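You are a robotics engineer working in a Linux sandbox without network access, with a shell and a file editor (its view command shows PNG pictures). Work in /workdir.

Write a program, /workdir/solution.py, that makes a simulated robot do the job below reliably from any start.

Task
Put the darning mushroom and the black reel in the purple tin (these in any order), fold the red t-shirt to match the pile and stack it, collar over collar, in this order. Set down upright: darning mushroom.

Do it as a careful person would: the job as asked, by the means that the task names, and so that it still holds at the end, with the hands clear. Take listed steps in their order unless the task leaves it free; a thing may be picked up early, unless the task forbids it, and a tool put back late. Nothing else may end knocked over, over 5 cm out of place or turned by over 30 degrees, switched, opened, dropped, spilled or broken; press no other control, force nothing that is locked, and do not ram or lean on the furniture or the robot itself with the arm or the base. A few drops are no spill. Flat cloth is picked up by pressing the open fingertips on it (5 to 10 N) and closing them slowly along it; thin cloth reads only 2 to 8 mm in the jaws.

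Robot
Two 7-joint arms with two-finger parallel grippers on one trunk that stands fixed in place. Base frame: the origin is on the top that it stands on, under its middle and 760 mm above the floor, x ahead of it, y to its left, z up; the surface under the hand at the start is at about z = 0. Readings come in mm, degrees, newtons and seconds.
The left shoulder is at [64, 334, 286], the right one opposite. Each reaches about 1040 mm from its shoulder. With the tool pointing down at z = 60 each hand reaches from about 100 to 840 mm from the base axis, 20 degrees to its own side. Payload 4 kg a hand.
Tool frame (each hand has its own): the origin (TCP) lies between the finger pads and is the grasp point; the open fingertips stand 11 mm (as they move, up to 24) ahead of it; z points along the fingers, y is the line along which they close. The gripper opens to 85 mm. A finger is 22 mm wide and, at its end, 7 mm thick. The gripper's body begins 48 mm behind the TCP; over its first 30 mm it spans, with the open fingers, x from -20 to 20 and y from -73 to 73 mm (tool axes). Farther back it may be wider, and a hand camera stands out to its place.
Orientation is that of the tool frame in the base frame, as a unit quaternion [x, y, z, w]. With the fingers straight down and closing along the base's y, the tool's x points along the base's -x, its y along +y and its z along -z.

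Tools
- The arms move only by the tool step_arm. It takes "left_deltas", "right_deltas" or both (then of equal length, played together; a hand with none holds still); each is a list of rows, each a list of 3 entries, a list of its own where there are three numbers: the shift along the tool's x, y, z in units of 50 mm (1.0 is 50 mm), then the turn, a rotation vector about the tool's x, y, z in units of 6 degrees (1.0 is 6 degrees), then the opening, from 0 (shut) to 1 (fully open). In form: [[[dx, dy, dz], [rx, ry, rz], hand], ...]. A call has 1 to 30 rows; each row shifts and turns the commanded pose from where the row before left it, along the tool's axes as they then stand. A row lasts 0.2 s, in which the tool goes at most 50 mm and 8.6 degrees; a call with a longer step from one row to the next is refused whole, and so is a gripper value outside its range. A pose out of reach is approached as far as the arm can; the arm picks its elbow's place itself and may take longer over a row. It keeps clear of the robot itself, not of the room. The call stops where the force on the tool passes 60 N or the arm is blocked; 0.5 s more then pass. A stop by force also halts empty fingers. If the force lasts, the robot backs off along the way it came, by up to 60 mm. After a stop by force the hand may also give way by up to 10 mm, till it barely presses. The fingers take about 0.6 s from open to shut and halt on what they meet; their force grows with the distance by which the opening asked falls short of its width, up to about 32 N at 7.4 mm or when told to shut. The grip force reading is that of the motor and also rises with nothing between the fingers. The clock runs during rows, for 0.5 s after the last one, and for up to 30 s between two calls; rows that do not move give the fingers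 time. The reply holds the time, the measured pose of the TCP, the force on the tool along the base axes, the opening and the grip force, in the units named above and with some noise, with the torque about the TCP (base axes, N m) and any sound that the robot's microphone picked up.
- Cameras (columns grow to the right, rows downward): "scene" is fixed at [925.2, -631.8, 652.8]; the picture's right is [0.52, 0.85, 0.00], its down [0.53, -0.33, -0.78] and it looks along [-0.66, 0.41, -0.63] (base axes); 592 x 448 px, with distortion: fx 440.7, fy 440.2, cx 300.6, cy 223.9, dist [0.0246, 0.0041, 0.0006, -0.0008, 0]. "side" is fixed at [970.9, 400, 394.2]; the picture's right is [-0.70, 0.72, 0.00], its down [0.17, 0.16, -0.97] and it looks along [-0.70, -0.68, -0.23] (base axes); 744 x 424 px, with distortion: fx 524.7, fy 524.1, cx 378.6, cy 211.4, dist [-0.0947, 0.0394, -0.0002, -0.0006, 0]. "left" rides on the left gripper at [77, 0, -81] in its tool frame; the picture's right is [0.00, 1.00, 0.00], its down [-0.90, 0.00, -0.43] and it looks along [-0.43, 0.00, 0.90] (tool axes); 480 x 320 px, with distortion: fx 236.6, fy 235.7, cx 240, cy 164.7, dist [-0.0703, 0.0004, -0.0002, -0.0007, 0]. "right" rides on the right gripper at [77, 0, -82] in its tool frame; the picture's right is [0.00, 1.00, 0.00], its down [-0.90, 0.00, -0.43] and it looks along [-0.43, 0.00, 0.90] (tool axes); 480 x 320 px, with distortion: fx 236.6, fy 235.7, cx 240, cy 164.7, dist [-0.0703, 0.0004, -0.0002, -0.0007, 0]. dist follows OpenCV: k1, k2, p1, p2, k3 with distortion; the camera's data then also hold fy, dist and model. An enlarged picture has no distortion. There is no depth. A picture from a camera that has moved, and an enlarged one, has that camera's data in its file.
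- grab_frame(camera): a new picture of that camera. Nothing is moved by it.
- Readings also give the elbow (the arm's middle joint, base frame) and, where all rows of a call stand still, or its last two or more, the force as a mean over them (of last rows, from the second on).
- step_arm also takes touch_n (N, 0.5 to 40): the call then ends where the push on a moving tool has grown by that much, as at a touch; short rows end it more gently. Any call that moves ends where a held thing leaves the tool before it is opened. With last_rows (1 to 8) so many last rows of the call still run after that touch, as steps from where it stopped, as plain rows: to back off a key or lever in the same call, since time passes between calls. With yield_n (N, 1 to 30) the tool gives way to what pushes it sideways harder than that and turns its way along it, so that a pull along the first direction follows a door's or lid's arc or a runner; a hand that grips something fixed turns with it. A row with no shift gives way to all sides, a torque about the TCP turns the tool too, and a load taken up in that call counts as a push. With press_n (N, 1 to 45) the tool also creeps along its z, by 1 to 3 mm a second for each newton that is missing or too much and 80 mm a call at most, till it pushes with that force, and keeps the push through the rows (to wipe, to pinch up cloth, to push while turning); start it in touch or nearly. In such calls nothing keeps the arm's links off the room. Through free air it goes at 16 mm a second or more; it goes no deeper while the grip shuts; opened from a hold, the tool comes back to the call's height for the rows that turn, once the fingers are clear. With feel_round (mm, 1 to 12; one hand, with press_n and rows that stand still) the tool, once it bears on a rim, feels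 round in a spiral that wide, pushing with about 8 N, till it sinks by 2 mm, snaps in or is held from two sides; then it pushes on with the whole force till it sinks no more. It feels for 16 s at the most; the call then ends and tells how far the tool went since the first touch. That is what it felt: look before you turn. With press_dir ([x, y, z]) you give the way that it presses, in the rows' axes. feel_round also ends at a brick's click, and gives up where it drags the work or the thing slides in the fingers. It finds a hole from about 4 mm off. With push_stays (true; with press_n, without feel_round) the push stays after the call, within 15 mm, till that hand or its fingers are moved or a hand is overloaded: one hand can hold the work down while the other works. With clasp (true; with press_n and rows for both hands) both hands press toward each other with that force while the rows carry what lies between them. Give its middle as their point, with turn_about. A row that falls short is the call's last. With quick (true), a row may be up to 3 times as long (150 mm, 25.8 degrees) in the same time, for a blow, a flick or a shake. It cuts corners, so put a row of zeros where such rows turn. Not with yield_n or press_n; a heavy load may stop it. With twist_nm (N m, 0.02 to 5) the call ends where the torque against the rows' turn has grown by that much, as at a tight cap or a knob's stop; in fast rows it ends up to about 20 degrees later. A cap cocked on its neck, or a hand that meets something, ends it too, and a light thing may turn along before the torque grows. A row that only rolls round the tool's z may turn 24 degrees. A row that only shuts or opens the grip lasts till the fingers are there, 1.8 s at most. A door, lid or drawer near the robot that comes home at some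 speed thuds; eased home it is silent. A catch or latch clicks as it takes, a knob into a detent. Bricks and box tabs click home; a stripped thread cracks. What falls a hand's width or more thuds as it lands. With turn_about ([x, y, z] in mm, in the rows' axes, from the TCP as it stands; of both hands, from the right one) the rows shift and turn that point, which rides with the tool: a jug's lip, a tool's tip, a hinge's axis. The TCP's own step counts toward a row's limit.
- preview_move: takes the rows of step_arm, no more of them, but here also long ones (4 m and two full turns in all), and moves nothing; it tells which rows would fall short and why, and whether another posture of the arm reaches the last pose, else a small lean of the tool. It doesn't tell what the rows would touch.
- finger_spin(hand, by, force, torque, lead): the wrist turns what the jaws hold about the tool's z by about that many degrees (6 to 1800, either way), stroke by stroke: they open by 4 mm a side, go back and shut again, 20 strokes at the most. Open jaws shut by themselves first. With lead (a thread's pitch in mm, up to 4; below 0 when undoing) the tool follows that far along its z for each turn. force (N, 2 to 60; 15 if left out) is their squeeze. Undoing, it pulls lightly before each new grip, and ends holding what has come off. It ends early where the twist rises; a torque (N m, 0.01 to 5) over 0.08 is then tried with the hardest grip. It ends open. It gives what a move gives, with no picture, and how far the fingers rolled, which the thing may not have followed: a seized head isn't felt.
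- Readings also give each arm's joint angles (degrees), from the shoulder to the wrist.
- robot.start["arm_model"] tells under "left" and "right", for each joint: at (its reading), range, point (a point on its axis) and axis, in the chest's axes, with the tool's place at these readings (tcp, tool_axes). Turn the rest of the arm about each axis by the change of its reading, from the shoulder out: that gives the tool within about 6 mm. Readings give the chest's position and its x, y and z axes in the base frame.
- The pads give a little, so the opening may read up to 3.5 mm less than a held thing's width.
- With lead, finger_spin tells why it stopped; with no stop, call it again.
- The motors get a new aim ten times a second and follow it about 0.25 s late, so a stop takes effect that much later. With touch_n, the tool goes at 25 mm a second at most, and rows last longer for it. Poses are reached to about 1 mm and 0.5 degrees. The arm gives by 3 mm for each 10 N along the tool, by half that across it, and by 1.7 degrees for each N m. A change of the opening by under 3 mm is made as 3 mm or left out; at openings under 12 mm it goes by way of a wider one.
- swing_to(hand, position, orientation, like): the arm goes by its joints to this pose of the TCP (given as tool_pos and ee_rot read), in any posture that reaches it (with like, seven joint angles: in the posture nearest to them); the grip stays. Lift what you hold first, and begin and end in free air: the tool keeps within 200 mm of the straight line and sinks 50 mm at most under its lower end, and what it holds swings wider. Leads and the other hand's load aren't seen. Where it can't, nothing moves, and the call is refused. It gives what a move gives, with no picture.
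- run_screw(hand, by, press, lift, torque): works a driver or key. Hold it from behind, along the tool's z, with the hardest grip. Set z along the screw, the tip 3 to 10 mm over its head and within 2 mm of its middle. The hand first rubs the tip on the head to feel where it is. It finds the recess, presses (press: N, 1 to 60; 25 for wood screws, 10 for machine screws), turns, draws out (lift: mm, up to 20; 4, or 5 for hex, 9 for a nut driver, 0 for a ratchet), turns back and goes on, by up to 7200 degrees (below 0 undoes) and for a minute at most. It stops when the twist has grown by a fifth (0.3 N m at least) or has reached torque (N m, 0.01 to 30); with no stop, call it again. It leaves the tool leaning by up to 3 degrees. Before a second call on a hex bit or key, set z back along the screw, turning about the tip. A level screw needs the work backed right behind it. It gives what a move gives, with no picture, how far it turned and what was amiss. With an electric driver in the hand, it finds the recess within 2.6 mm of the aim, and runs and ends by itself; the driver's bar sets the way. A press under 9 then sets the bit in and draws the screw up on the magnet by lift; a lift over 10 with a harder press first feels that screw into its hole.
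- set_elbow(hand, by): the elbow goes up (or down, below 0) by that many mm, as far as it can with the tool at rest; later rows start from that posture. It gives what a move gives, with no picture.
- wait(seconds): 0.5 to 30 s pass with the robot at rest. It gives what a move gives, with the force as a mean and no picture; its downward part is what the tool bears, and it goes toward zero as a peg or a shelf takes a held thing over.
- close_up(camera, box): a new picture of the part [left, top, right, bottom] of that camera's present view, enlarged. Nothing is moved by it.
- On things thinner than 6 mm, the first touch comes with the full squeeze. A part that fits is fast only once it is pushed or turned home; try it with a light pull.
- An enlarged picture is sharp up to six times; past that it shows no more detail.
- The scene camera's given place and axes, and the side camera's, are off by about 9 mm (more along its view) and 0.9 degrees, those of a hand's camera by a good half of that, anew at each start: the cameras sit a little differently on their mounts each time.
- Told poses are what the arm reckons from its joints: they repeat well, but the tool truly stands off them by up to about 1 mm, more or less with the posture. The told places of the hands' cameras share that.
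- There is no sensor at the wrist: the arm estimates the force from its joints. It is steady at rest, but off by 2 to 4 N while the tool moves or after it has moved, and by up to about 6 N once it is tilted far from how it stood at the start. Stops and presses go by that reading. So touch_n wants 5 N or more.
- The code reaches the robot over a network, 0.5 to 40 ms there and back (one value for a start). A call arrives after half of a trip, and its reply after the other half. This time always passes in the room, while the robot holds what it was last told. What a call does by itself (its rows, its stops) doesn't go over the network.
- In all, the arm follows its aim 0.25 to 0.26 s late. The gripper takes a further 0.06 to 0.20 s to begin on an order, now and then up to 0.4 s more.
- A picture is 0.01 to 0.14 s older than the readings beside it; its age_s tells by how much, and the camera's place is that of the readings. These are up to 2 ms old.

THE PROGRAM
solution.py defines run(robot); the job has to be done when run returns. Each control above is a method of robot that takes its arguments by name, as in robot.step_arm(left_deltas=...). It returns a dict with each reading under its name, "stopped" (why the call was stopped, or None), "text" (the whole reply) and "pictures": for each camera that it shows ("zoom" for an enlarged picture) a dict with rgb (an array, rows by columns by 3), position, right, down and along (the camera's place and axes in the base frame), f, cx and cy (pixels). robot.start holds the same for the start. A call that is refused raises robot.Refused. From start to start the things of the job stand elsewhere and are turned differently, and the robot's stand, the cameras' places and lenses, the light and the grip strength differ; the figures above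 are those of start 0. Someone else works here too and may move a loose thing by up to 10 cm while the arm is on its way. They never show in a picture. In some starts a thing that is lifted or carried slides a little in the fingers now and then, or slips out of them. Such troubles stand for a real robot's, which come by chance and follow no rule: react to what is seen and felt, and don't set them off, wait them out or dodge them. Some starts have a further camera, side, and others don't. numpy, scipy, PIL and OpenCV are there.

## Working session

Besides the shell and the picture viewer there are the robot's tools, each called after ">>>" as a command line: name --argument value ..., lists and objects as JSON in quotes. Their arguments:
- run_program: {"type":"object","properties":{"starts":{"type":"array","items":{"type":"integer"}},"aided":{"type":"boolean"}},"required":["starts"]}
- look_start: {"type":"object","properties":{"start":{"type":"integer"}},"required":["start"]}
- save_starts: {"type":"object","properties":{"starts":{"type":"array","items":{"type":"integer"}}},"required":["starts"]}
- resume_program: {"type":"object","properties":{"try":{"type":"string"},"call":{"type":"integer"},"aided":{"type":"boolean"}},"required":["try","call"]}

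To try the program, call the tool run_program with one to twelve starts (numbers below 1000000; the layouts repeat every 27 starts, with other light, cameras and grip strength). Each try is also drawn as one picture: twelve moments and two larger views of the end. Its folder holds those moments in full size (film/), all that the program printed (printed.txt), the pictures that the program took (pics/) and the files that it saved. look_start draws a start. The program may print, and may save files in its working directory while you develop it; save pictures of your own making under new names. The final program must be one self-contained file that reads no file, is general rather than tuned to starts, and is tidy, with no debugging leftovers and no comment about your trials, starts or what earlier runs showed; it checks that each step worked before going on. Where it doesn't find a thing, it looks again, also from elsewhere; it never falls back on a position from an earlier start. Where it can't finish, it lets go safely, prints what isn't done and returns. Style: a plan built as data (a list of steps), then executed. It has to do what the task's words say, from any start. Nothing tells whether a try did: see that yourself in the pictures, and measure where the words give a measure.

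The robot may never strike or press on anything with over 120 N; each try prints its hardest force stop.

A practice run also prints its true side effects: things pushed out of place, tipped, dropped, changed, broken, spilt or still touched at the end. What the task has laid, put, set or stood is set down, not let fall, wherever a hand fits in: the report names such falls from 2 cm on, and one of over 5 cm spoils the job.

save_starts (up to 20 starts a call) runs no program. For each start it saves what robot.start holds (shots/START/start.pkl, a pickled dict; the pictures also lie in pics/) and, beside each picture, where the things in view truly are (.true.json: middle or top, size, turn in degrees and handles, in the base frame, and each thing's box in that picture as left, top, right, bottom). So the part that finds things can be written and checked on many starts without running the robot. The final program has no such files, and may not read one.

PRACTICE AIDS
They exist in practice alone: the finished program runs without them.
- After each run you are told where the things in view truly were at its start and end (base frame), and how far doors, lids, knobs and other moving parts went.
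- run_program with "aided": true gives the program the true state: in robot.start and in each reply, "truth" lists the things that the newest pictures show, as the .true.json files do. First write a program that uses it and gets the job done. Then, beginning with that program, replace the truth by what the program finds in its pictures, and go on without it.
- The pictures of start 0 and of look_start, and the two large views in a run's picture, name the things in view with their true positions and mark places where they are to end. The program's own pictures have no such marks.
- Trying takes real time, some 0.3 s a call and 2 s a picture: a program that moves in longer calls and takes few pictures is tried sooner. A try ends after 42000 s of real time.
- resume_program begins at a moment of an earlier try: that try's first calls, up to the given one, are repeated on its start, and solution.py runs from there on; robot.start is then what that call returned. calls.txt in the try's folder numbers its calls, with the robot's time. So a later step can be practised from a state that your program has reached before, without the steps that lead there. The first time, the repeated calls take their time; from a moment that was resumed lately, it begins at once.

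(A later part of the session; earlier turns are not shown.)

```bash
cd /workdir; cat src/e_tin.py src/f_desk.py src/j_job.py
```

```text
# ---------------------------------------------------------------- the tin

BOARD_TOP, TIN_FLOOR, TIN_RIM, TIN_SIZE = 9.0, 13.0, 45.0, np.array([150.0, 100.0])
MATCH, SLOT, HOVER = 0.58, 31.0, 47.0
MUSHROOM_PROFILE = ((0, 26), (6, 27), (15, 10), (64, 11))
REEL_RINGS = ((0, 2, 4, 5, 6.5, 9.5, 11.5, 12.5), (-0.7, -0.55, 0.9, 0.6, -0.3, -0.3, 0.8, 0.85))


def find_mushroom(view, near, radius, base):
    """Its place, by the outline that it has in this view when it stands, and the match from 0 to 1."""
    sheet, patch, place = Sheet(near, radius + 70, 1.5), Sheet((0, 0), 120, 1.5), near
    rgb, seen = view.from_above(sheet, base)
    evidence = opened(is_pale_wood(rgb) & seen, 3).astype(np.float32)
    for reach in (radius, 15):
        eye = view.position - np.r_[place, base]
        rims = [(ring(np.zeros(2), r, 16) * eye[2] - eye[:2] * h) / (eye[2] - h) for h, r in MUSHROOM_PROFILE]
        solid = np.any([patch.fill(convex_hull(np.r_[a, b])) for a, b in zip(rims, rims[1:])], 0)
        around = between(patch.distance(solid), 4, 15)
        score = cv2.filter2D(evidence, -1, (solid / solid.sum() - 2 * around / around.sum()).astype(np.float32))
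        score[norm(sheet.points - place) > reach] = -1
        place = sheet.points[score > score.max() - 0.02].mean(0)
    return place, score.max()


def find_reel(view, near, radius, base):
    """Its place, by the light and dark rings on its top, and the match from 0 to 1."""
    sheet, radii = Sheet(near, radius + 15, 0.75), norm(Sheet((0, 0), 12.75, 0.75).points)
    rgb, seen = view.from_above(sheet, base + 40)
    light, (warm, yellow, _) = np.log(rgb.sum(-1) + 9), tints(rgb)
    weights = (radii < 12.5) / np.maximum(radii, 2)
    weights /= weights.sum()
    rings = np.interp(radii, *REEL_RINGS)
    rings -= (weights * rings).sum()

    def mean(image, factor=1.0):
        return cv2.filter2D(image.astype(np.float32), -1, (weights * factor).astype(np.float32))

    score = mean(light, rings) / np.sqrt((mean(light ** 2) - mean(light) ** 2 + 0.01) * (weights * rings ** 2).sum())
    score[(norm(sheet.points - near) > radius) | (mean(seen) < 0.6) | (mean(np.hypot(warm, yellow)) > 0.35)] = 0
    return sheet.points.reshape(-1, 2)[score.argmax()], score.max()


@dataclass(frozen=True)
class Thing:
    """A round thing that stands upright; its profile lists (height, radius) from the foot up."""
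    name: str
    find: object
    profile: tuple
    grip_height: float
    grip_width: float


MUSHROOM = Thing("darning mushroom", find_mushroom, MUSHROOM_PROFILE, 50, 21)
REEL = Thing("black reel", find_reel, ((0, 13), (40, 13)), 33, 25)


class Tin:
    """Puts things into the purple tin."""

    def __init__(self, eyes):
        self.eyes, self.arms, self.planner = eyes, eyes.arms, eyes.planner
        self.frame = Frame(eyes.search(is_purple, TIN_RIM, TIN_SIZE.prod()), np.array([1.0, 0.0]))
        self.places = {}

    def level(self, place):
        return TIN_FLOOR if (np.abs(self.frame.local(place)) < TIN_SIZE / 2 - 8).all() else BOARD_TOP

    def track(self, view):
        """Fits the tin's rim to a view that may show only a part of it; tells whether it shows enough."""
        sheet = Sheet(self.frame.origin, 220, 2.0)
        rgb, seen = view.from_above(sheet, TIN_RIM)
        purple = is_purple(rgb) & seen
        if sheet.area(purple) < 0.09 * TIN_SIZE.prod():
            return False
        outside = seen & ~ndimage.binary_fill_holes(purple) & ~is_pale_wood(rgb)
        evidence, patch, fits = (purple - 0.5 * outside).astype(np.float32), Sheet((0, 0), 120, 2.0), []
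        eye = view.position - np.r_[self.frame.origin, BOARD_TOP]
        for angle in heading(self.frame.axis) + np.arange(-90, 90, 3):
            rim = corners_of(Frame(np.zeros(2), toward(angle)), *TIN_SIZE)
            foot = 0.96 * rim + (eye[:2] - rim) * (TIN_RIM - BOARD_TOP) / eye[2]
            solid = patch.fill(convex_hull(np.r_[rim, foot]))
            score = cv2.filter2D(evidence, -1, solid.astype(np.float32))
            score -= 3 * norm(sheet.points - self.frame.origin).clip(0, 60)
            fits.append((score.max(), Frame(sheet.points[score > score.max() - 3].mean(0), toward(angle))))
        before, stowed = self.frame, list(filter(self.is_stowed, self.places))
        self.frame = max(fits, key=lambda fit: fit[0])[1]
        if norm(self.frame.origin - before.origin) > 15:
            self.places.update({thing: self.frame.at(*before.local(self.places[thing])) for thing in stowed})
        return True

    def locate(self, thing, view, near, radius):
        """Notes the thing's place if this view shows it standing; tells whether it does."""
        place, match = thing.find(view, near, radius, self.level(near))
        if match > MATCH:
            self.places[thing] = thing.find(view, place, 15, self.level(place))[0]
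        return match > MATCH

    def look_closely(self, thing, hand, view, others=()):
        """Enlarges the likeliest part of a view, and then the other parts, till one shows the thing."""
        spots = [thing.find(view, self.frame.origin, 290, BOARD_TOP)[0], *others]
        return any(self.locate(thing, self.eyes.close_up(hand, view, at_level(ring(spot, 100), BOARD_TOP)), spot, 150)
                   for spot in spots)

    def look_for(self, thing):
        """Finds the tin and a thing in or around it, from above and then from other sides."""
        for shift in np.r_[np.zeros((1, 2)), ring(np.zeros(2), 150, 4)]:
            centre = (self.places.get(thing, self.frame.origin) + self.frame.origin) / 2 + shift
            hand, view = self.eyes.overlook(at_level(ring(centre, 180), BOARD_TOP), (420, 480))
            if not self.track(view):
                self.frame = Frame(self.eyes.search(is_purple, TIN_RIM, TIN_SIZE.prod()), self.frame.axis)
            elif self.look_closely(thing, hand, view, ring(self.frame.origin, 140, 5)):
                self.look_closely(REEL if thing == MUSHROOM else MUSHROOM, hand, view)
                return
        raise Trouble(f"the {thing.name} is not to be seen standing")

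    def target(self, thing):
        """The half of the tin that is farther from the other thing, be that inside or still outside."""
        others = [place for other, place in self.places.items() if other != thing] or [self.frame.at(SLOT)]
        return max((self.frame.at(way * SLOT) for way in (1, -1)), key=lambda half: norm(half - others[0]))

    def obstacles(self, thing):
        """The place, radius and top of each part of the rim and of the other thing."""
        rim = corners_of(self.frame, *TIN_SIZE)
        obstacles = [(a + share * (b - a), 4, TIN_RIM) for a, b in zip(rim, np.roll(rim, 1, 0))
                     for share in np.arange(0, 1, 0.1)]
        return obstacles + [(spot, radius, self.level(spot) + height) for other, spot in self.places.items()
                            for height, radius in other.profile[1:] if other != thing]

    def grasp_options(self, hand, thing, place, base, yaw, leans):
        """Costs of holding the thing there with the hand leaning about its closing line, and the aim."""
        tilts = leans[:, None] * toward(yaw)
        axes = tool_axes(yaw, tilts)
        centre = np.r_[place, base + thing.grip_height]
        aim = Aim(centre + FINGERTIP * axes[..., 2], yaw, thing.grip_width + 28, tilts=tilts)
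        half = aim.gap / 2
        fingers = centre + np.array([(x, side * y, z) for x in (-13, 13) for side in (1, -1) for y, z in (
            (half + 7, 22), (half + 12, 0), (half + 24, -20), (66, -45), (73, -70))]) @ axes.transpose(0, 2, 1)
        room = np.min([np.hypot((norm(fingers[..., :2] - spot) - radius).clip(0), (fingers[..., 2] - top).clip(0))
                       for spot, radius, top in self.obstacles(thing)], (0, 2))
        raised = replace(aim, point=aim.point + [0, 0, 70])
        return (np.maximum(self.planner.options(hand, aim)[2], self.planner.options(hand, raised)[2])
                + over(14 - room, 6)), aim

    def plan(self, thing, hands):
        """The hand and its poses for taking the thing and for setting it down, with the same lean."""
        leans, best = np.arange(-48.0, 49, 6), None
        place, target = self.places[thing], self.target(thing)
        for hand in hands:
            yaws = self.planner.bearing(hand, place) + np.arange(-150, 151, 15)
            picks = [self.grasp_options(hand, thing, place, self.level(place), yaw, leans) for yaw in yaws]
            puts = [self.grasp_options(hand, thing, target, TIN_FLOOR, yaw, leans) for yaw in yaws]
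            for (pick_cost, pick), (put_cost, put) in itertools.product(picks, puts):
                cost = (pick_cost + put_cost + abs(put.yaw - pick.yaw) / 120
                        + abs(pick.yaw - self.arms.pose[hand][YAW]) / 300)
                if best is None or cost.min() < best[0]:
                    best = cost.min(), hand, *(aim.pose(aim.tilts, cost.argmin()) for aim in (pick, put))
        if best[0] > 4 * FEASIBLE:
            raise Trouble(f"no hand can get at the {thing.name}")
        return best[1:]

    def approach(self, thing):
        """Hovers just over the thing until a last look finds it under the fingers."""
        for _ in range(3):
            planned = self.places[thing]
            hand, pick, put = self.plan(thing, HANDS)
            self.arms.travel({hand: moved(pick, up=HOVER)}, later=[{hand: pick}, {hand: put}])
            if not self.locate(thing, self.eyes.view(hand), planned, 70):
                break
            if norm(self.places[thing] - planned) < 18:
                return hand, moved(pick, self.places[thing] - planned), put
        raise Trouble(f"the {thing.name} is not where it was seen")

    def check_hold(self, hand, thing):
        if abs(self.arms.gap(hand) - thing.grip_width) > 8:
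            raise Trouble(f"the {thing.name} is not in the fingers")

    def is_stowed(self, thing):
        return thing in self.places and self.level(self.places[thing]) == TIN_FLOOR

    def pick_up(self, thing, hand, pick):
        arms = self.arms
        arms.move({hand: moved(pick, up=HOVER)}, {hand: moved(pick, up=12)}, {hand: pick}, step=25)
        if abs(arms.gap(hand) - pick[GAP]) > 3 or norm(arms.force(hand)) > 15:
            arms.shift([hand], up=HOVER + 20)
            raise Trouble(f"a finger has met the {thing.name}")
        arms.shift([hand], gap=thing.grip_width + 6)
        arms.shift([hand], gap=0)
        self.check_hold(hand, thing)

    def retrack(self, hand, higher):
        """Finds the tin again from the carrying hand, if need be from a higher pose."""
        if not self.track(self.eyes.view(hand)):
            self.arms.carry([{hand: higher}])
            if not self.track(self.eyes.view(hand)):
                raise Trouble("the tin is out of sight")

    def set_down(self, thing, hand, put):
        """Carries the held thing low over what is in its way and stands it in the tin, wherever that now is."""
        arms, target = self.arms, self.target(thing)
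        way = np.linspace(self.places[thing], target, 30)
        tops = [top for spot, radius, top in self.obstacles(thing) if norm(way - spot).min() < radius + 36]
        clear = max(tops + [TIN_RIM]) + 13 - TIN_FLOOR
        arms.move({hand: moved(arms.pose[hand], up=clear + 4)}, {hand: moved(put, up=clear)}, step=22)
        touches = []
        for inward in (0.0, 0.25, 0.5):
            self.check_hold(hand, thing)
            self.retrack(hand, moved(put, up=clear + 130))
            place = moved(put, self.target(thing) + inward * (self.frame.origin - self.target(thing)) - target)
            arms.move({hand: moved(place, up=clear)}, step=15)
            arms.move({hand: moved(place, up=-14)}, step=3, touch_n=5)
            touches.append(arms.pose[hand][2] - put[2])
            if touches[-1] < 7 or len(touches) == 3 or len(touches) == 2 and np.ptp(touches) < 2.5:
                break
            arms.move({hand: moved(place, up=clear)}, step=22)
        arms.shift([hand], gap=thing.grip_width + 14, rows=3)
        arms.shift([hand], up=90, step=25)

    def stow(self, thing):
        self.look_for(thing)
        if not self.is_stowed(thing):
            hand, pick, put = self.approach(thing)
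            self.pick_up(thing, hand, pick)
            self.set_down(thing, hand, moved(put, gap=0))
            if not self.locate(thing, self.eyes.view(hand), self.target(thing), 40):
                self.look_for(thing)
        if not self.is_stowed(thing):
            raise Trouble(f"the {thing.name} is not seen standing in the tin")


# ---------------------------------------------------------------- the desk

PILE_TOP, PILE_EDGE, PILE_RIM, PILE_AREA = 51.0, 42.0, 8.0, 40000.0
WORK_DEPTH, TALL_HEIGHT = 595.0, 220.0


class Desk:
    """The pile, with its axis from collar to bottom edge, and the free part of the table beside it."""

    def __init__(self, eyes, tin):
        self.eyes, self.tin = eyes, tin
        self.pile = self.pile_size = None
        self.shirt_place = eyes.search(is_red, 20, 0.2 * SHIRT_AREA)
        views = [self.find_pile(ring(eyes.search(is_yellow, PILE_TOP, PILE_AREA), 160))]
        across = self.pile.local(self.shirt_place)[1]
        for along in (-40, -290):
            strip = corners_of(Frame(self.pile.at(along, across), self.pile.axis), 330, 660)
            views.append(eyes.overlook(at_level(strip, 0), (520, 600))[1])
        self.sheet = Sheet(self.pile.at(-150, across), 800, 4.0)
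        free = self.free_ground(views)
        self.clearances = self.sheet.distance(~free & (self.overhang(self.sheet.points) < -10))
        self.places = self.sheet.points[::6, ::6][free[::6, ::6]]

    def find_pile(self, expected):
        hand, view, sheet, mask = self.eyes.inspect(is_yellow, PILE_EDGE, PILE_AREA, expected)
        frame, size = rectangle(sheet, opened(mask, 3))
        if not 0.75 < size.prod() / PILE_AREA < 1.3:
            raise Trouble("the pile is not seen clearly")
        close = self.eyes.close_up(hand, view, at_level(corners_of(frame, *size + 30), PILE_TOP))
        ends = [neckline(close, Frame(frame.at(way * (size[0] / 2 - 14)), way * frame.axis), PILE_TOP, is_yellow)
                for way in (1, -1)]
        self.pile, self.pile_size = Frame(frame.origin, frame.axis * np.sign(ends[1] - ends[0])), size + PILE_RIM
        return view

    def overhang(self, points):
        """How far points lie beyond the table, which is trusted only as far out as the pile's board reaches."""
        return dot(points - self.pile.origin, self.pile.axis) - (self.pile_size[0] / 2 + 26)

    def free_ground(self, views):
        sheet = self.sheet
        wood, plain, shirt = (np.zeros(sheet.points.shape[:2], bool) for _ in range(3))
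        for view in views:
            rgb, seen = view.from_above(sheet, 0)
            for mask, match in zip((wood, plain, shirt), (*table_tops(rgb), is_red(rgb))):
                mask |= match & seen
        shirt = sheet.distance(largest(opened(shirt, 2))) < 25
        blocked = sheet.fill(corners_of(self.pile, *self.pile_size + 30)) | (self.overhang(sheet.points) > 0)
        blocked |= sheet.distance(sheet.fill(corners_of(self.tin.frame, *TIN_SIZE))) < 28
        for centre, radius, _ in self.eyes.planner.columns:
            blocked |= norm(sheet.points - centre) < radius + 5
        plain = largest(opened(closed(plain, 1) & ~blocked, 3) | shirt)
        free = closed(opened(wood, 1) | plain, 3) & ~blocked
        labels = ndimage.label(~free)[0]
        specks = (np.bincount(labels.ravel()) * sheet.step ** 2 < 700)[labels]
        return largest(opened(free | specks, 12))

    def heights(self, points):
        """How high the things at these places may be; at the back of the desk they may be tall."""
        clearance, at_back = self.sheet.read(self.clearances, points), self.overhang(points) < -WORK_DEPTH
        return np.where(at_back & (clearance < 75), TALL_HEIGHT, CLUTTER_HEIGHT * (clearance < 25))

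    def level(self, point):
        return PILE_TOP * (np.abs(self.pile.local(point)) < self.pile_size / 2 + 5).all()

    def crowding(self, points, overhang=0.0):
        """A cost for cloth at these places."""
        return over(24 - self.sheet.read(self.clearances, points), 14) + over(self.overhang(points) - overhang, 12)


# ---------------------------------------------------------------- the job

class Job:
    """The robot's parts, and what has been found of the things."""

    def __init__(self, robot):
        self.arms = Arms(robot, Planner(robot.start))
        self.eyes = Eyes(robot, self.arms)
        self.tin = self.shirt = None

    def find_tin(self):
        self.tin = Tin(self.eyes)

    def survey_desk(self):
        desk = Desk(self.eyes, self.tin)
        self.arms.planner.heights = desk.heights
        self.shirt = Shirt(self.eyes, desk)

    def let_go(self):
        """Lowers whatever the hands may hold till they touch, opens them and raises them."""
        arms = self.arms
        holding = [hand for hand in HANDS if arms.pose[hand][GAP] == 0 and arms.gap(hand) > HELD_GAP]
        with suppress(Trouble):
            if holding:
                arms.carry([{hand: moved(arms.pose[hand], up=min(0, 90 - arms.pose[hand][2])) for hand in holding}])
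                arms.move({hand: moved(arms.pose[hand], up=min(0, 15 - arms.pose[hand][2])) for hand in holding},
                          step=5, touch_n=6)
        for hand in HANDS:
            with suppress(Trouble):
                if arms.pose[hand][GAP] < 40:
                    arms.shift([hand], gap=42)
                if arms.pose[hand][2] < 110:
                    arms.shift([hand], up=110 - arms.pose[hand][2])


@dataclass
class Step:
    """A part of the job; the plan goes on without one that is not needed by those after it."""
    name: str
    action: object
    tries: int = 5
    needed: bool = True


SPREAD = Step("spread the shirt face down", lambda job: job.shirt.spread(), 8)
PLAN = [
    Step("calibrate the hand cameras", lambda job: job.eyes.calibrate()),
    Step("find the tin", lambda job: job.find_tin()),
    Step("stand the darning mushroom in the tin", lambda job: job.tin.stow(MUSHROOM), needed=False),
    Step("stand the black reel in the tin", lambda job: job.tin.stow(REEL), needed=False),
    Step("survey the desk", lambda job: job.survey_desk()),
    SPREAD,
    Step("fold in the shirt's left side", lambda job: job.shirt.fold_side(1)),
    Step("fold in the shirt's right side", lambda job: job.shirt.fold_side(-1)),
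    Step("fold up the shirt's hem", lambda job: job.shirt.fold_hem()),
    Step("stack the shirt on the pile", lambda job: job.shirt.stack()),
]


def run(robot):
    job, index, failures, undone = Job(robot), 0, [0] * len(PLAN), []
    while index < len(PLAN):
        step = PLAN[index]
        try:
            step.action(job)
            index += 1
        except (Trouble, robot.Refused) as trouble:
            print(f"{step.name}: {trouble}")
            job.let_go()
            failures[index] += 1
            if failures[index] < step.tries:
                index = PLAN.index(SPREAD) if isinstance(trouble, Untidy) else index
            else:
                end = len(PLAN) if step.needed else index + 1
                undone, index = undone + [left.name for left in PLAN[index:end]], end
    print("not done: " + "; ".join(undone) if undone else "all steps are done")
```

```bash
cd /workdir; cat src/g_cloth.py
```

```text
# ---------------------------------------------------------------- handling cloth

INSET, THIN, HELD_GAP, PINCH_HOVER, IN_TURN, MOST_PITCH = 24.0, 2.0, 0.5, 70.0, 2.5, 15.0
LEANS = np.arange(-54.0, 55, 6)


@dataclass
class Hold:
    """A pinch at an edge: the inner finger comes down on the spot and the outer one sweeps the edge up to it."""
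    spot: np.ndarray
    inward: np.ndarray
    ground: float = 0.0
    thickness: float = THIN
    leeway: float = 35.0
    inset: float = INSET
    least_gap: float = HELD_GAP

    @property
    def gap(self):
        return self.inset + 16

    def variants(self):
        """The hold itself and turned about its spot, each with a cost."""
        return [(2.0 * abs(way), replace(self, inward=toward(heading(self.inward) + way * self.leeway)))
                for way in (0, 1, -1)]

    def aim(self, yaw):
        side, lean = left_of(self.inward), np.radians(LEANS)
        tilts = LEANS[:, None] * side + np.degrees(np.arcsin(self.thickness / self.gap)) * self.inward
        height = (self.ground - 0.5 + self.thickness / 2 + 10 * np.abs(np.sin(lean))
                  - (FINGERTIP - finger_length(self.gap)) * np.cos(lean))
        place = self.spot - self.gap / 2 * self.inward + (10 * np.cos(lean) * (5 * lean).clip(-1, 1))[:, None] * side
        return Aim(np.c_[place, height], yaw, self.gap, tilts=tilts)

    def heights(self, pose):
        """How high the inner and the outer fingertip stand."""
        axes, half = axes_of(pose), max(pose[GAP], self.thickness) / 2
        way = np.sign(axes[:2, 1] @ self.inward)
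        corners = np.array([[(x, side * (half + y), finger_length(2 * half)) for x in (-11, 11) for y in (0, 7)]
                            for side in (way, -way)])
        return tcp_of(pose)[2] + (corners @ axes[2]).min(1)

    def seated(self, pose, heights):
        """The pose pitched and raised so that its fingertips stand at these heights, the inner one at any rate."""
        pose = pose.copy()
        for _ in range(4):
            pitch, misses = pose[TILT] @ self.inward, heights - self.heights(pose)
            wanted = pitch + np.degrees((misses[0] - misses[1]) / (max(pose[GAP], self.thickness) + 7))
            pose[TILT] += (np.clip(wanted, 0, MOST_PITCH) - pitch) * self.inward
        return moved(pose, up=heights[0] - self.heights(pose)[0])

    def closing(self, pose, share):
        """The pose part way through shutting on the inner finger, with both fingertips kept down."""
        return self.seated(moved(pose, share * (self.gap / 2 - 2) * self.inward, gap=(1 - share) * self.gap),
                           self.heights(pose))


def landing_aim(point, yaw):
    """An aim for letting go, with no finger lower than the point and little lean along the closing line."""
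    ahead, sideways = (grid.ravel()[:, None] for grid in np.meshgrid(LEANS, np.arange(-24.0, 25, 8)))
    rise = 10 * np.abs(np.sin(np.radians(ahead))) + 15 * np.abs(np.sin(np.radians(sideways)))
    return Aim(point + rise * [0, 0, 1], yaw, tilts=ahead * toward(yaw) + sideways * toward(yaw + 90),
               extra=(sideways[:, 0] / 12) ** 2)


@dataclass
class Move:
    """Pinch, carry along a course of ({hand: point}, turn), and let go with a stroke that lays the edge flat."""
    holds: dict
    course: list
    stroke: np.ndarray
    outcome: np.ndarray = None
    span: float = 0.0
    cost: float = 0.0
    relay: object = None
    yaws: dict = None
    pinches: list = None
    path: list = None

    def key(self):
        return id(self.course), tuple(self.yaws.values())


def laying_profile(depth, run_up):
    """Places along and above the ground through which cloth of that depth is lowered so that it trails."""
    return ((depth + 75 + run_up, depth + 36), (depth - 25 + 0.9 * run_up, depth - 20),
            (0.6 * depth + 0.2 * run_up, 0.6 * depth), (50, 48), (0, 10))


def laying_course(holds, span, frame, side, depth, run_up, level=0.0):
    """Lifts the cloth till it hangs, and lowers it while moving, so that it trails along the frame's axis."""
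    spots, profile = {hand: hold.spot for hand, hold in holds.items()}, laying_profile(depth, run_up)
    across = {hand: side * span / 2 * (1 if hand == "left" else -1) for hand in holds}
    if len(holds) == 2:
        turn = wrap(heading(side * left_of(frame.axis)) - heading(spots["left"] - spots["right"]))
    else:
        turn = wrap(heading(frame.axis) - heading(*(hold.inward for hold in holds.values())))
    course = [({hand: np.r_[frame.at(along, across[hand]), level + height] for hand in holds}, turn)
              for along, height in profile]
    middle, top = np.mean(list(spots.values()), 0), frame.at(profile[0][0])
    lift = Frame(middle + 0.3 * (top - middle), toward(heading(side * left_of(frame.axis)) - 0.7 * turn))
    height = depth + level + 30 if level else 0.85 * depth
    return [({hand: np.r_[lift.at(side * across[hand]), height] for hand in holds}, 0.3 * turn)] + course


def folding_course(holds, landings):
    """Arcs over which the held edges turn over to their landing points."""
    course = []
    for angle in np.radians([35, 70, 110, 145, 180]):
        share, points = (1 - np.cos(angle)) / 2, {}
        for hand, hold in holds.items():
            start = np.r_[hold.spot, 4]
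            way = landings[hand] - start
            points[hand] = start + share * way + [0, 0, (6 + 0.35 * norm(way)) * np.sin(angle)]
        course.append((points, 0.0))
    return course


def hovering(hands, poses, up=PINCH_HOVER):
    """The poses with these hands raised."""
    return {hand: moved(pose, up=up * (hand in hands)) for hand, pose in poses.items()}


class ClothHands:
    """Plans and makes moves with cloth in one hand or both."""

    def __init__(self, eyes):
        self.eyes, self.arms, self.planner = eyes, eyes.arms, eyes.planner
        self.thicknesses, self.missed, self.moves_made = [], [], 0

    def grips(self, hand, hold):
        """The best few ways for a hand to take this hold, with its camera on either side.

        Each is its whole cost, the part of it that is due to turning the hold, the hold and the yaw.
        """
        grips, bearing = [], self.planner.bearing(hand, hold.spot)
        for side in (90, -90):
            options = []
            for cost, variant in hold.variants():
                yaw = bearing + wrap(heading(variant.inward) + side - bearing)
                options.append((cost + self.planner.fit({hand: variant.aim(yaw)})[1], cost, variant, yaw))
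            grips += sorted(options, key=lambda option: option[0])[:2]
        grips.sort(key=lambda grip: grip[0])
        return [grip for grip in grips if grip[0] < grips[0][0] + 4 * FEASIBLE]

    def stage(self, points, yaws, stroke=None):
        """Poses for one stage of a course, with the hands turned to these yaws as far as they can, and the cost."""
        aims, twist = {}, 0.0
        for hand, point in points.items():
            bearing = self.planner.bearing(hand, point)
            yaw = np.clip(yaws[hand], bearing - 130, bearing + 130)
            twist += ((yaw - yaws[hand]) / 25) ** 2 * (len(points) - 0.97)
            aims[hand] = Aim(point, yaw)
            if stroke is not None:
                before, after = (landing_aim(point + share * np.r_[stroke, 0], yaw) for share in (0, 1))
                costs = [self.planner.options(hand, aim)[2] for aim in (before, after)]
                aims[hand] = replace(before, extra=before.extra + (costs[1] - costs[0]).clip(0))
        poses, cost = self.planner.fit(aims)
        return poses, cost + twist

    def trace(self, move, bound=np.inf):
        """Poses along a move's course and their worst cost; gives up once that passes the bound."""
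        path, worst = [], 0.0
        for points, turn in reversed(move.course):
            if worst < bound:
                yaws = {hand: yaw + turn for hand, yaw in move.yaws.items()}
                poses, cost = self.stage(points, yaws, None if path else move.stroke)
                path, worst = [poses] + path, max(worst, cost)
        return path, worst

    def pinches(self, holds, yaws):
        """The cost and the list of (hands, poses) for taking the holds at once or, where it is tight, in turn."""
        aims = {hand: hold.aim(yaws[hand]) for hand, hold in holds.items()}
        poses, cost = self.planner.fit(aims)
        options = [(cost, [(list(holds), poses)])]
        for order in itertools.permutations(holds, 2) if cost > IN_TURN + 1 else ():
            fits = []
            for hand, height in zip(order, (PINCH_HOVER + 20, 26)):
                idle = other_hand(hand)
                leaning = Aim(np.r_[holds[idle].spot, holds[idle].ground + height], yaws[idle],
                              holds[idle].gap * (idle == order[1]))
                fits.append(self.planner.fit({hand: aims[hand], idle: leaning}))
            options.append((IN_TURN + fits[0][1] + fits[1][1], [([hand], fit[0]) for hand, fit in zip(order, fits)]))
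        return min(options, key=lambda option: option[0])

    def plan(self, move, bound, barred):
        """The move with the cheapest hand poses filled in, or None if it costs more than the bound."""
        best = None
        base = move.cost + 8 * sum(norm(hold.spot - spot) < 30 for hold in move.holds.values() for spot in self.missed)
        for grips in itertools.product(*(self.grips(hand, hold) for hand, hold in move.holds.items())):
            alone, turning, holds, yaws = (dict(zip(move.holds, values)) for values in zip(*grips))
            option = replace(move, holds=holds, yaws=yaws)
            if base + sum(alone.values()) < bound and option.key() not in barred:
                cost, option.pinches = self.pinches(holds, yaws)
                cost += base + sum(turning.values())
                option.path, worst = self.trace(option, bound - cost)
                if cost + worst < bound:
                    bound = option.cost = cost + worst
                    best = option
        return best

    def choose(self, moves, limit=3 * FEASIBLE, barred=()):
        """The cheapest of these moves, or None if all of them cost more than the limit."""
        best = None
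        for move in sorted(moves, key=lambda move: move.cost):
            bound = best.cost if best else limit
            if move.cost < bound:
                best = self.plan(move, bound, barred) or best
        return best

    def get_ready(self, move):
        """Brings the hands over the holds; tells whether the arms can make the whole move from there."""
        way = [poses for hands, pinch in move.pinches for poses in (hovering(hands, pinch), pinch)] + move.path
        try:
            self.arms.travel(way[0], way[1:])
        except Shortfall:
            return False
        return self.arms.can_follow(way[1:2] + self.planner.ease({**self.arms.pose, **way[1]}, way[2:]))

    def make(self, moves, cloth, limit):
        """Makes the cheapest of these moves that the arms can follow, and gives it; None if there is none."""
        moves, barred = list(moves), []
        while len(barred) < 5:
            move = self.choose(moves, limit, barred)
            if move is None:
                break
            if self.get_ready(move):
                self.perform(move, cloth)
                return move
            barred.append(move.key())
        return None

    def correction(self, hand, hold, cloth):
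        """How far the edge lies from where it was seen before, by a close look from the hovering hand."""
        sheet = Sheet(hold.spot, 100, 1.0)
        rgb, seen = self.eyes.view(hand).from_above(sheet, hold.ground + 6)
        red = opened(is_red(rgb), 1)
        nearest = ndimage.distance_transform_edt(~seen, return_distances=False, return_indices=True)
        distance = sheet.distance(red[tuple(nearest)])
        edge = cloth.outline[norm(cloth.outline - (hold.spot - hold.inset * hold.inward)) < 38]
        shifts = np.array(list(itertools.product(np.arange(-24.0, 25), repeat=2)))
        misfit = np.abs(sheet.read(distance, edge + shifts[:, None])).clip(0, 10).mean(1) if len(edge) else 0
        shift = shifts[(misfit + 0.08 * norm(shifts)).argmin()]
        if sheet.read(distance, hold.spot + shift) > 2 or np.min(misfit) > 8.5:
            raise Trouble("the cloth is not where it was seen")
        return shift

    def check_holds(self, hands):
        if any(self.arms.gap(hand) < HELD_GAP for hand in hands):
            raise Trouble("the cloth is not in the fingers")

    def press_on(self, holds, poses, force):
        """Touches down with the inner fingers and then with the outer ones; gives poses in which both press."""
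        arms, steep, inner = self.arms, {}, {}
        arms.come_down({hand: hold.seated(poses[hand], np.full(2, hold.ground - 2)) for hand, hold in holds.items()})
        for hand, hold in holds.items():
            inner[hand] = hold.heights(arms.now(hand))[0]
            outer = max(hold.ground, inner[hand] - hold.thickness - 5)
            steep[hand] = hold.seated(poses[hand], np.array([inner[hand] + 3, outer]))
        arms.move(hovering(steep, steep, 2), hovering(steep, steep, -3.5), rows=2)
        return {hand: hold.seated(poses[hand], np.r_[inner[hand], hold.heights(arms.now(hand))[1]] - GIVE * force)
                for hand, hold in holds.items()}

    def pinch(self, holds, poses, cloth):
        """Presses the open fingertips on the cloth and closes them along it; a hand with too little tries again."""
        arms = self.arms
        poses = {hand: moved(poses[hand], self.correction(hand, hold, cloth)) for hand, hold in holds.items()}
        arms.move(hovering(poses, poses, 55), hovering(poses, poses, 32))
        for force in (10, 14, 18):
            pressed = self.press_on({hand: holds[hand] for hand in poses}, poses, force)
            shares = np.linspace(0, 1, 1 + int(max(hold.gap for hold in holds.values()) / 5))
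            arms.move(*({hand: holds[hand].closing(pose, share) for hand, pose in pressed.items()} for share in shares))
            poses = {hand: moved(pose, 5 * holds[hand].inward) for hand, pose in poses.items()
                     if arms.gap(hand) < holds[hand].least_gap}
            if not poses:
                return
            arms.shift(poses, gap=18)
            arms.move(hovering(poses, poses, 14), rows=2)
        self.missed += [holds[hand].spot for hand in poses]
        raise Trouble("the cloth does not come into the fingers")

    def stretch(self, span):
        """Raises the two holds and draws them apart to this span, or till the cloth is taut; gives the span."""
        arms = self.arms
        height = max(pose[2] for pose in arms.pose.values()) + 80
        arms.carry([self.planner.fit({hand: Aim(np.r_[pose[:2], height], pose[YAW], liked=pose[TILT])
                                      for hand, pose in arms.pose.items()})[0]])
        line = arms.pose["left"][:2] - arms.pose["right"][:2]
        if span < norm(line) + 6:
            return norm(line)
        widening = unit(line) * (span - norm(line)) / 2
        slack = arms.move(self.planner.fit({
            hand: Aim(pose[:3] + np.r_[widening * way, 0], pose[YAW], liked=pose[TILT])
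            for (hand, pose), way in zip(arms.pose.items(), (1, -1))})[0], step=5, touch_n=5)
        self.check_holds(HANDS)
        return norm(arms.pose["left"][:2] - arms.pose["right"][:2]) - (0 if slack else 10)

    def narrowed(self, move, span):
        """The path for a held line of another length, with the change shared as suits the arms best."""
        options = []
        for share in (0.5, 0.0, 1.0):
            course = []
            for points, turn in move.course:
                change = unit(points["right"] - points["left"]) * (move.span - span)
                course.append(({"left": points["left"] + share * change,
                                "right": points["right"] - (1 - share) * change}, turn))
            path, cost = self.trace(replace(move, course=course))
            options.append((cost + abs(share - 0.5) * abs(move.span - span) / 20, path))
        return min(options, key=lambda option: option[0])[1]

    def perform(self, move, cloth):
        for index, (hands, poses) in enumerate(move.pinches):
            if index:
                self.arms.carry([hovering(hands, poses)])
            self.pinch({hand: move.holds[hand] for hand in hands}, poses, cloth)
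        self.thicknesses, self.missed = [self.arms.gap(hand) for hand in move.holds], []
        self.moves_made += 1
        self.arms.carry(self.narrowed(move, self.stretch(move.span)) if move.span else move.path)
        self.check_holds(move.holds)
        self.let_go(move.holds, move.stroke)

    def let_go(self, hands, stroke):
        """Opens the jaws, tips the standing edge over with one finger and presses it down."""
        steps = ((0, 0, 18), (0, 0, 30), (0, 1, 30), (0.1, 4, 30), (0.4, 6, 30), (0.72, 2, 30), (0.95, -5, 30),
                 (1, -9, 30), (1, -9, 30), (1, 20, 30), (1, 66, 30))
        self.arms.move(*({hand: moved(self.arms.pose[hand], share * stroke, up, gap) for hand in hands}
                         for share, up, gap in steps))
```

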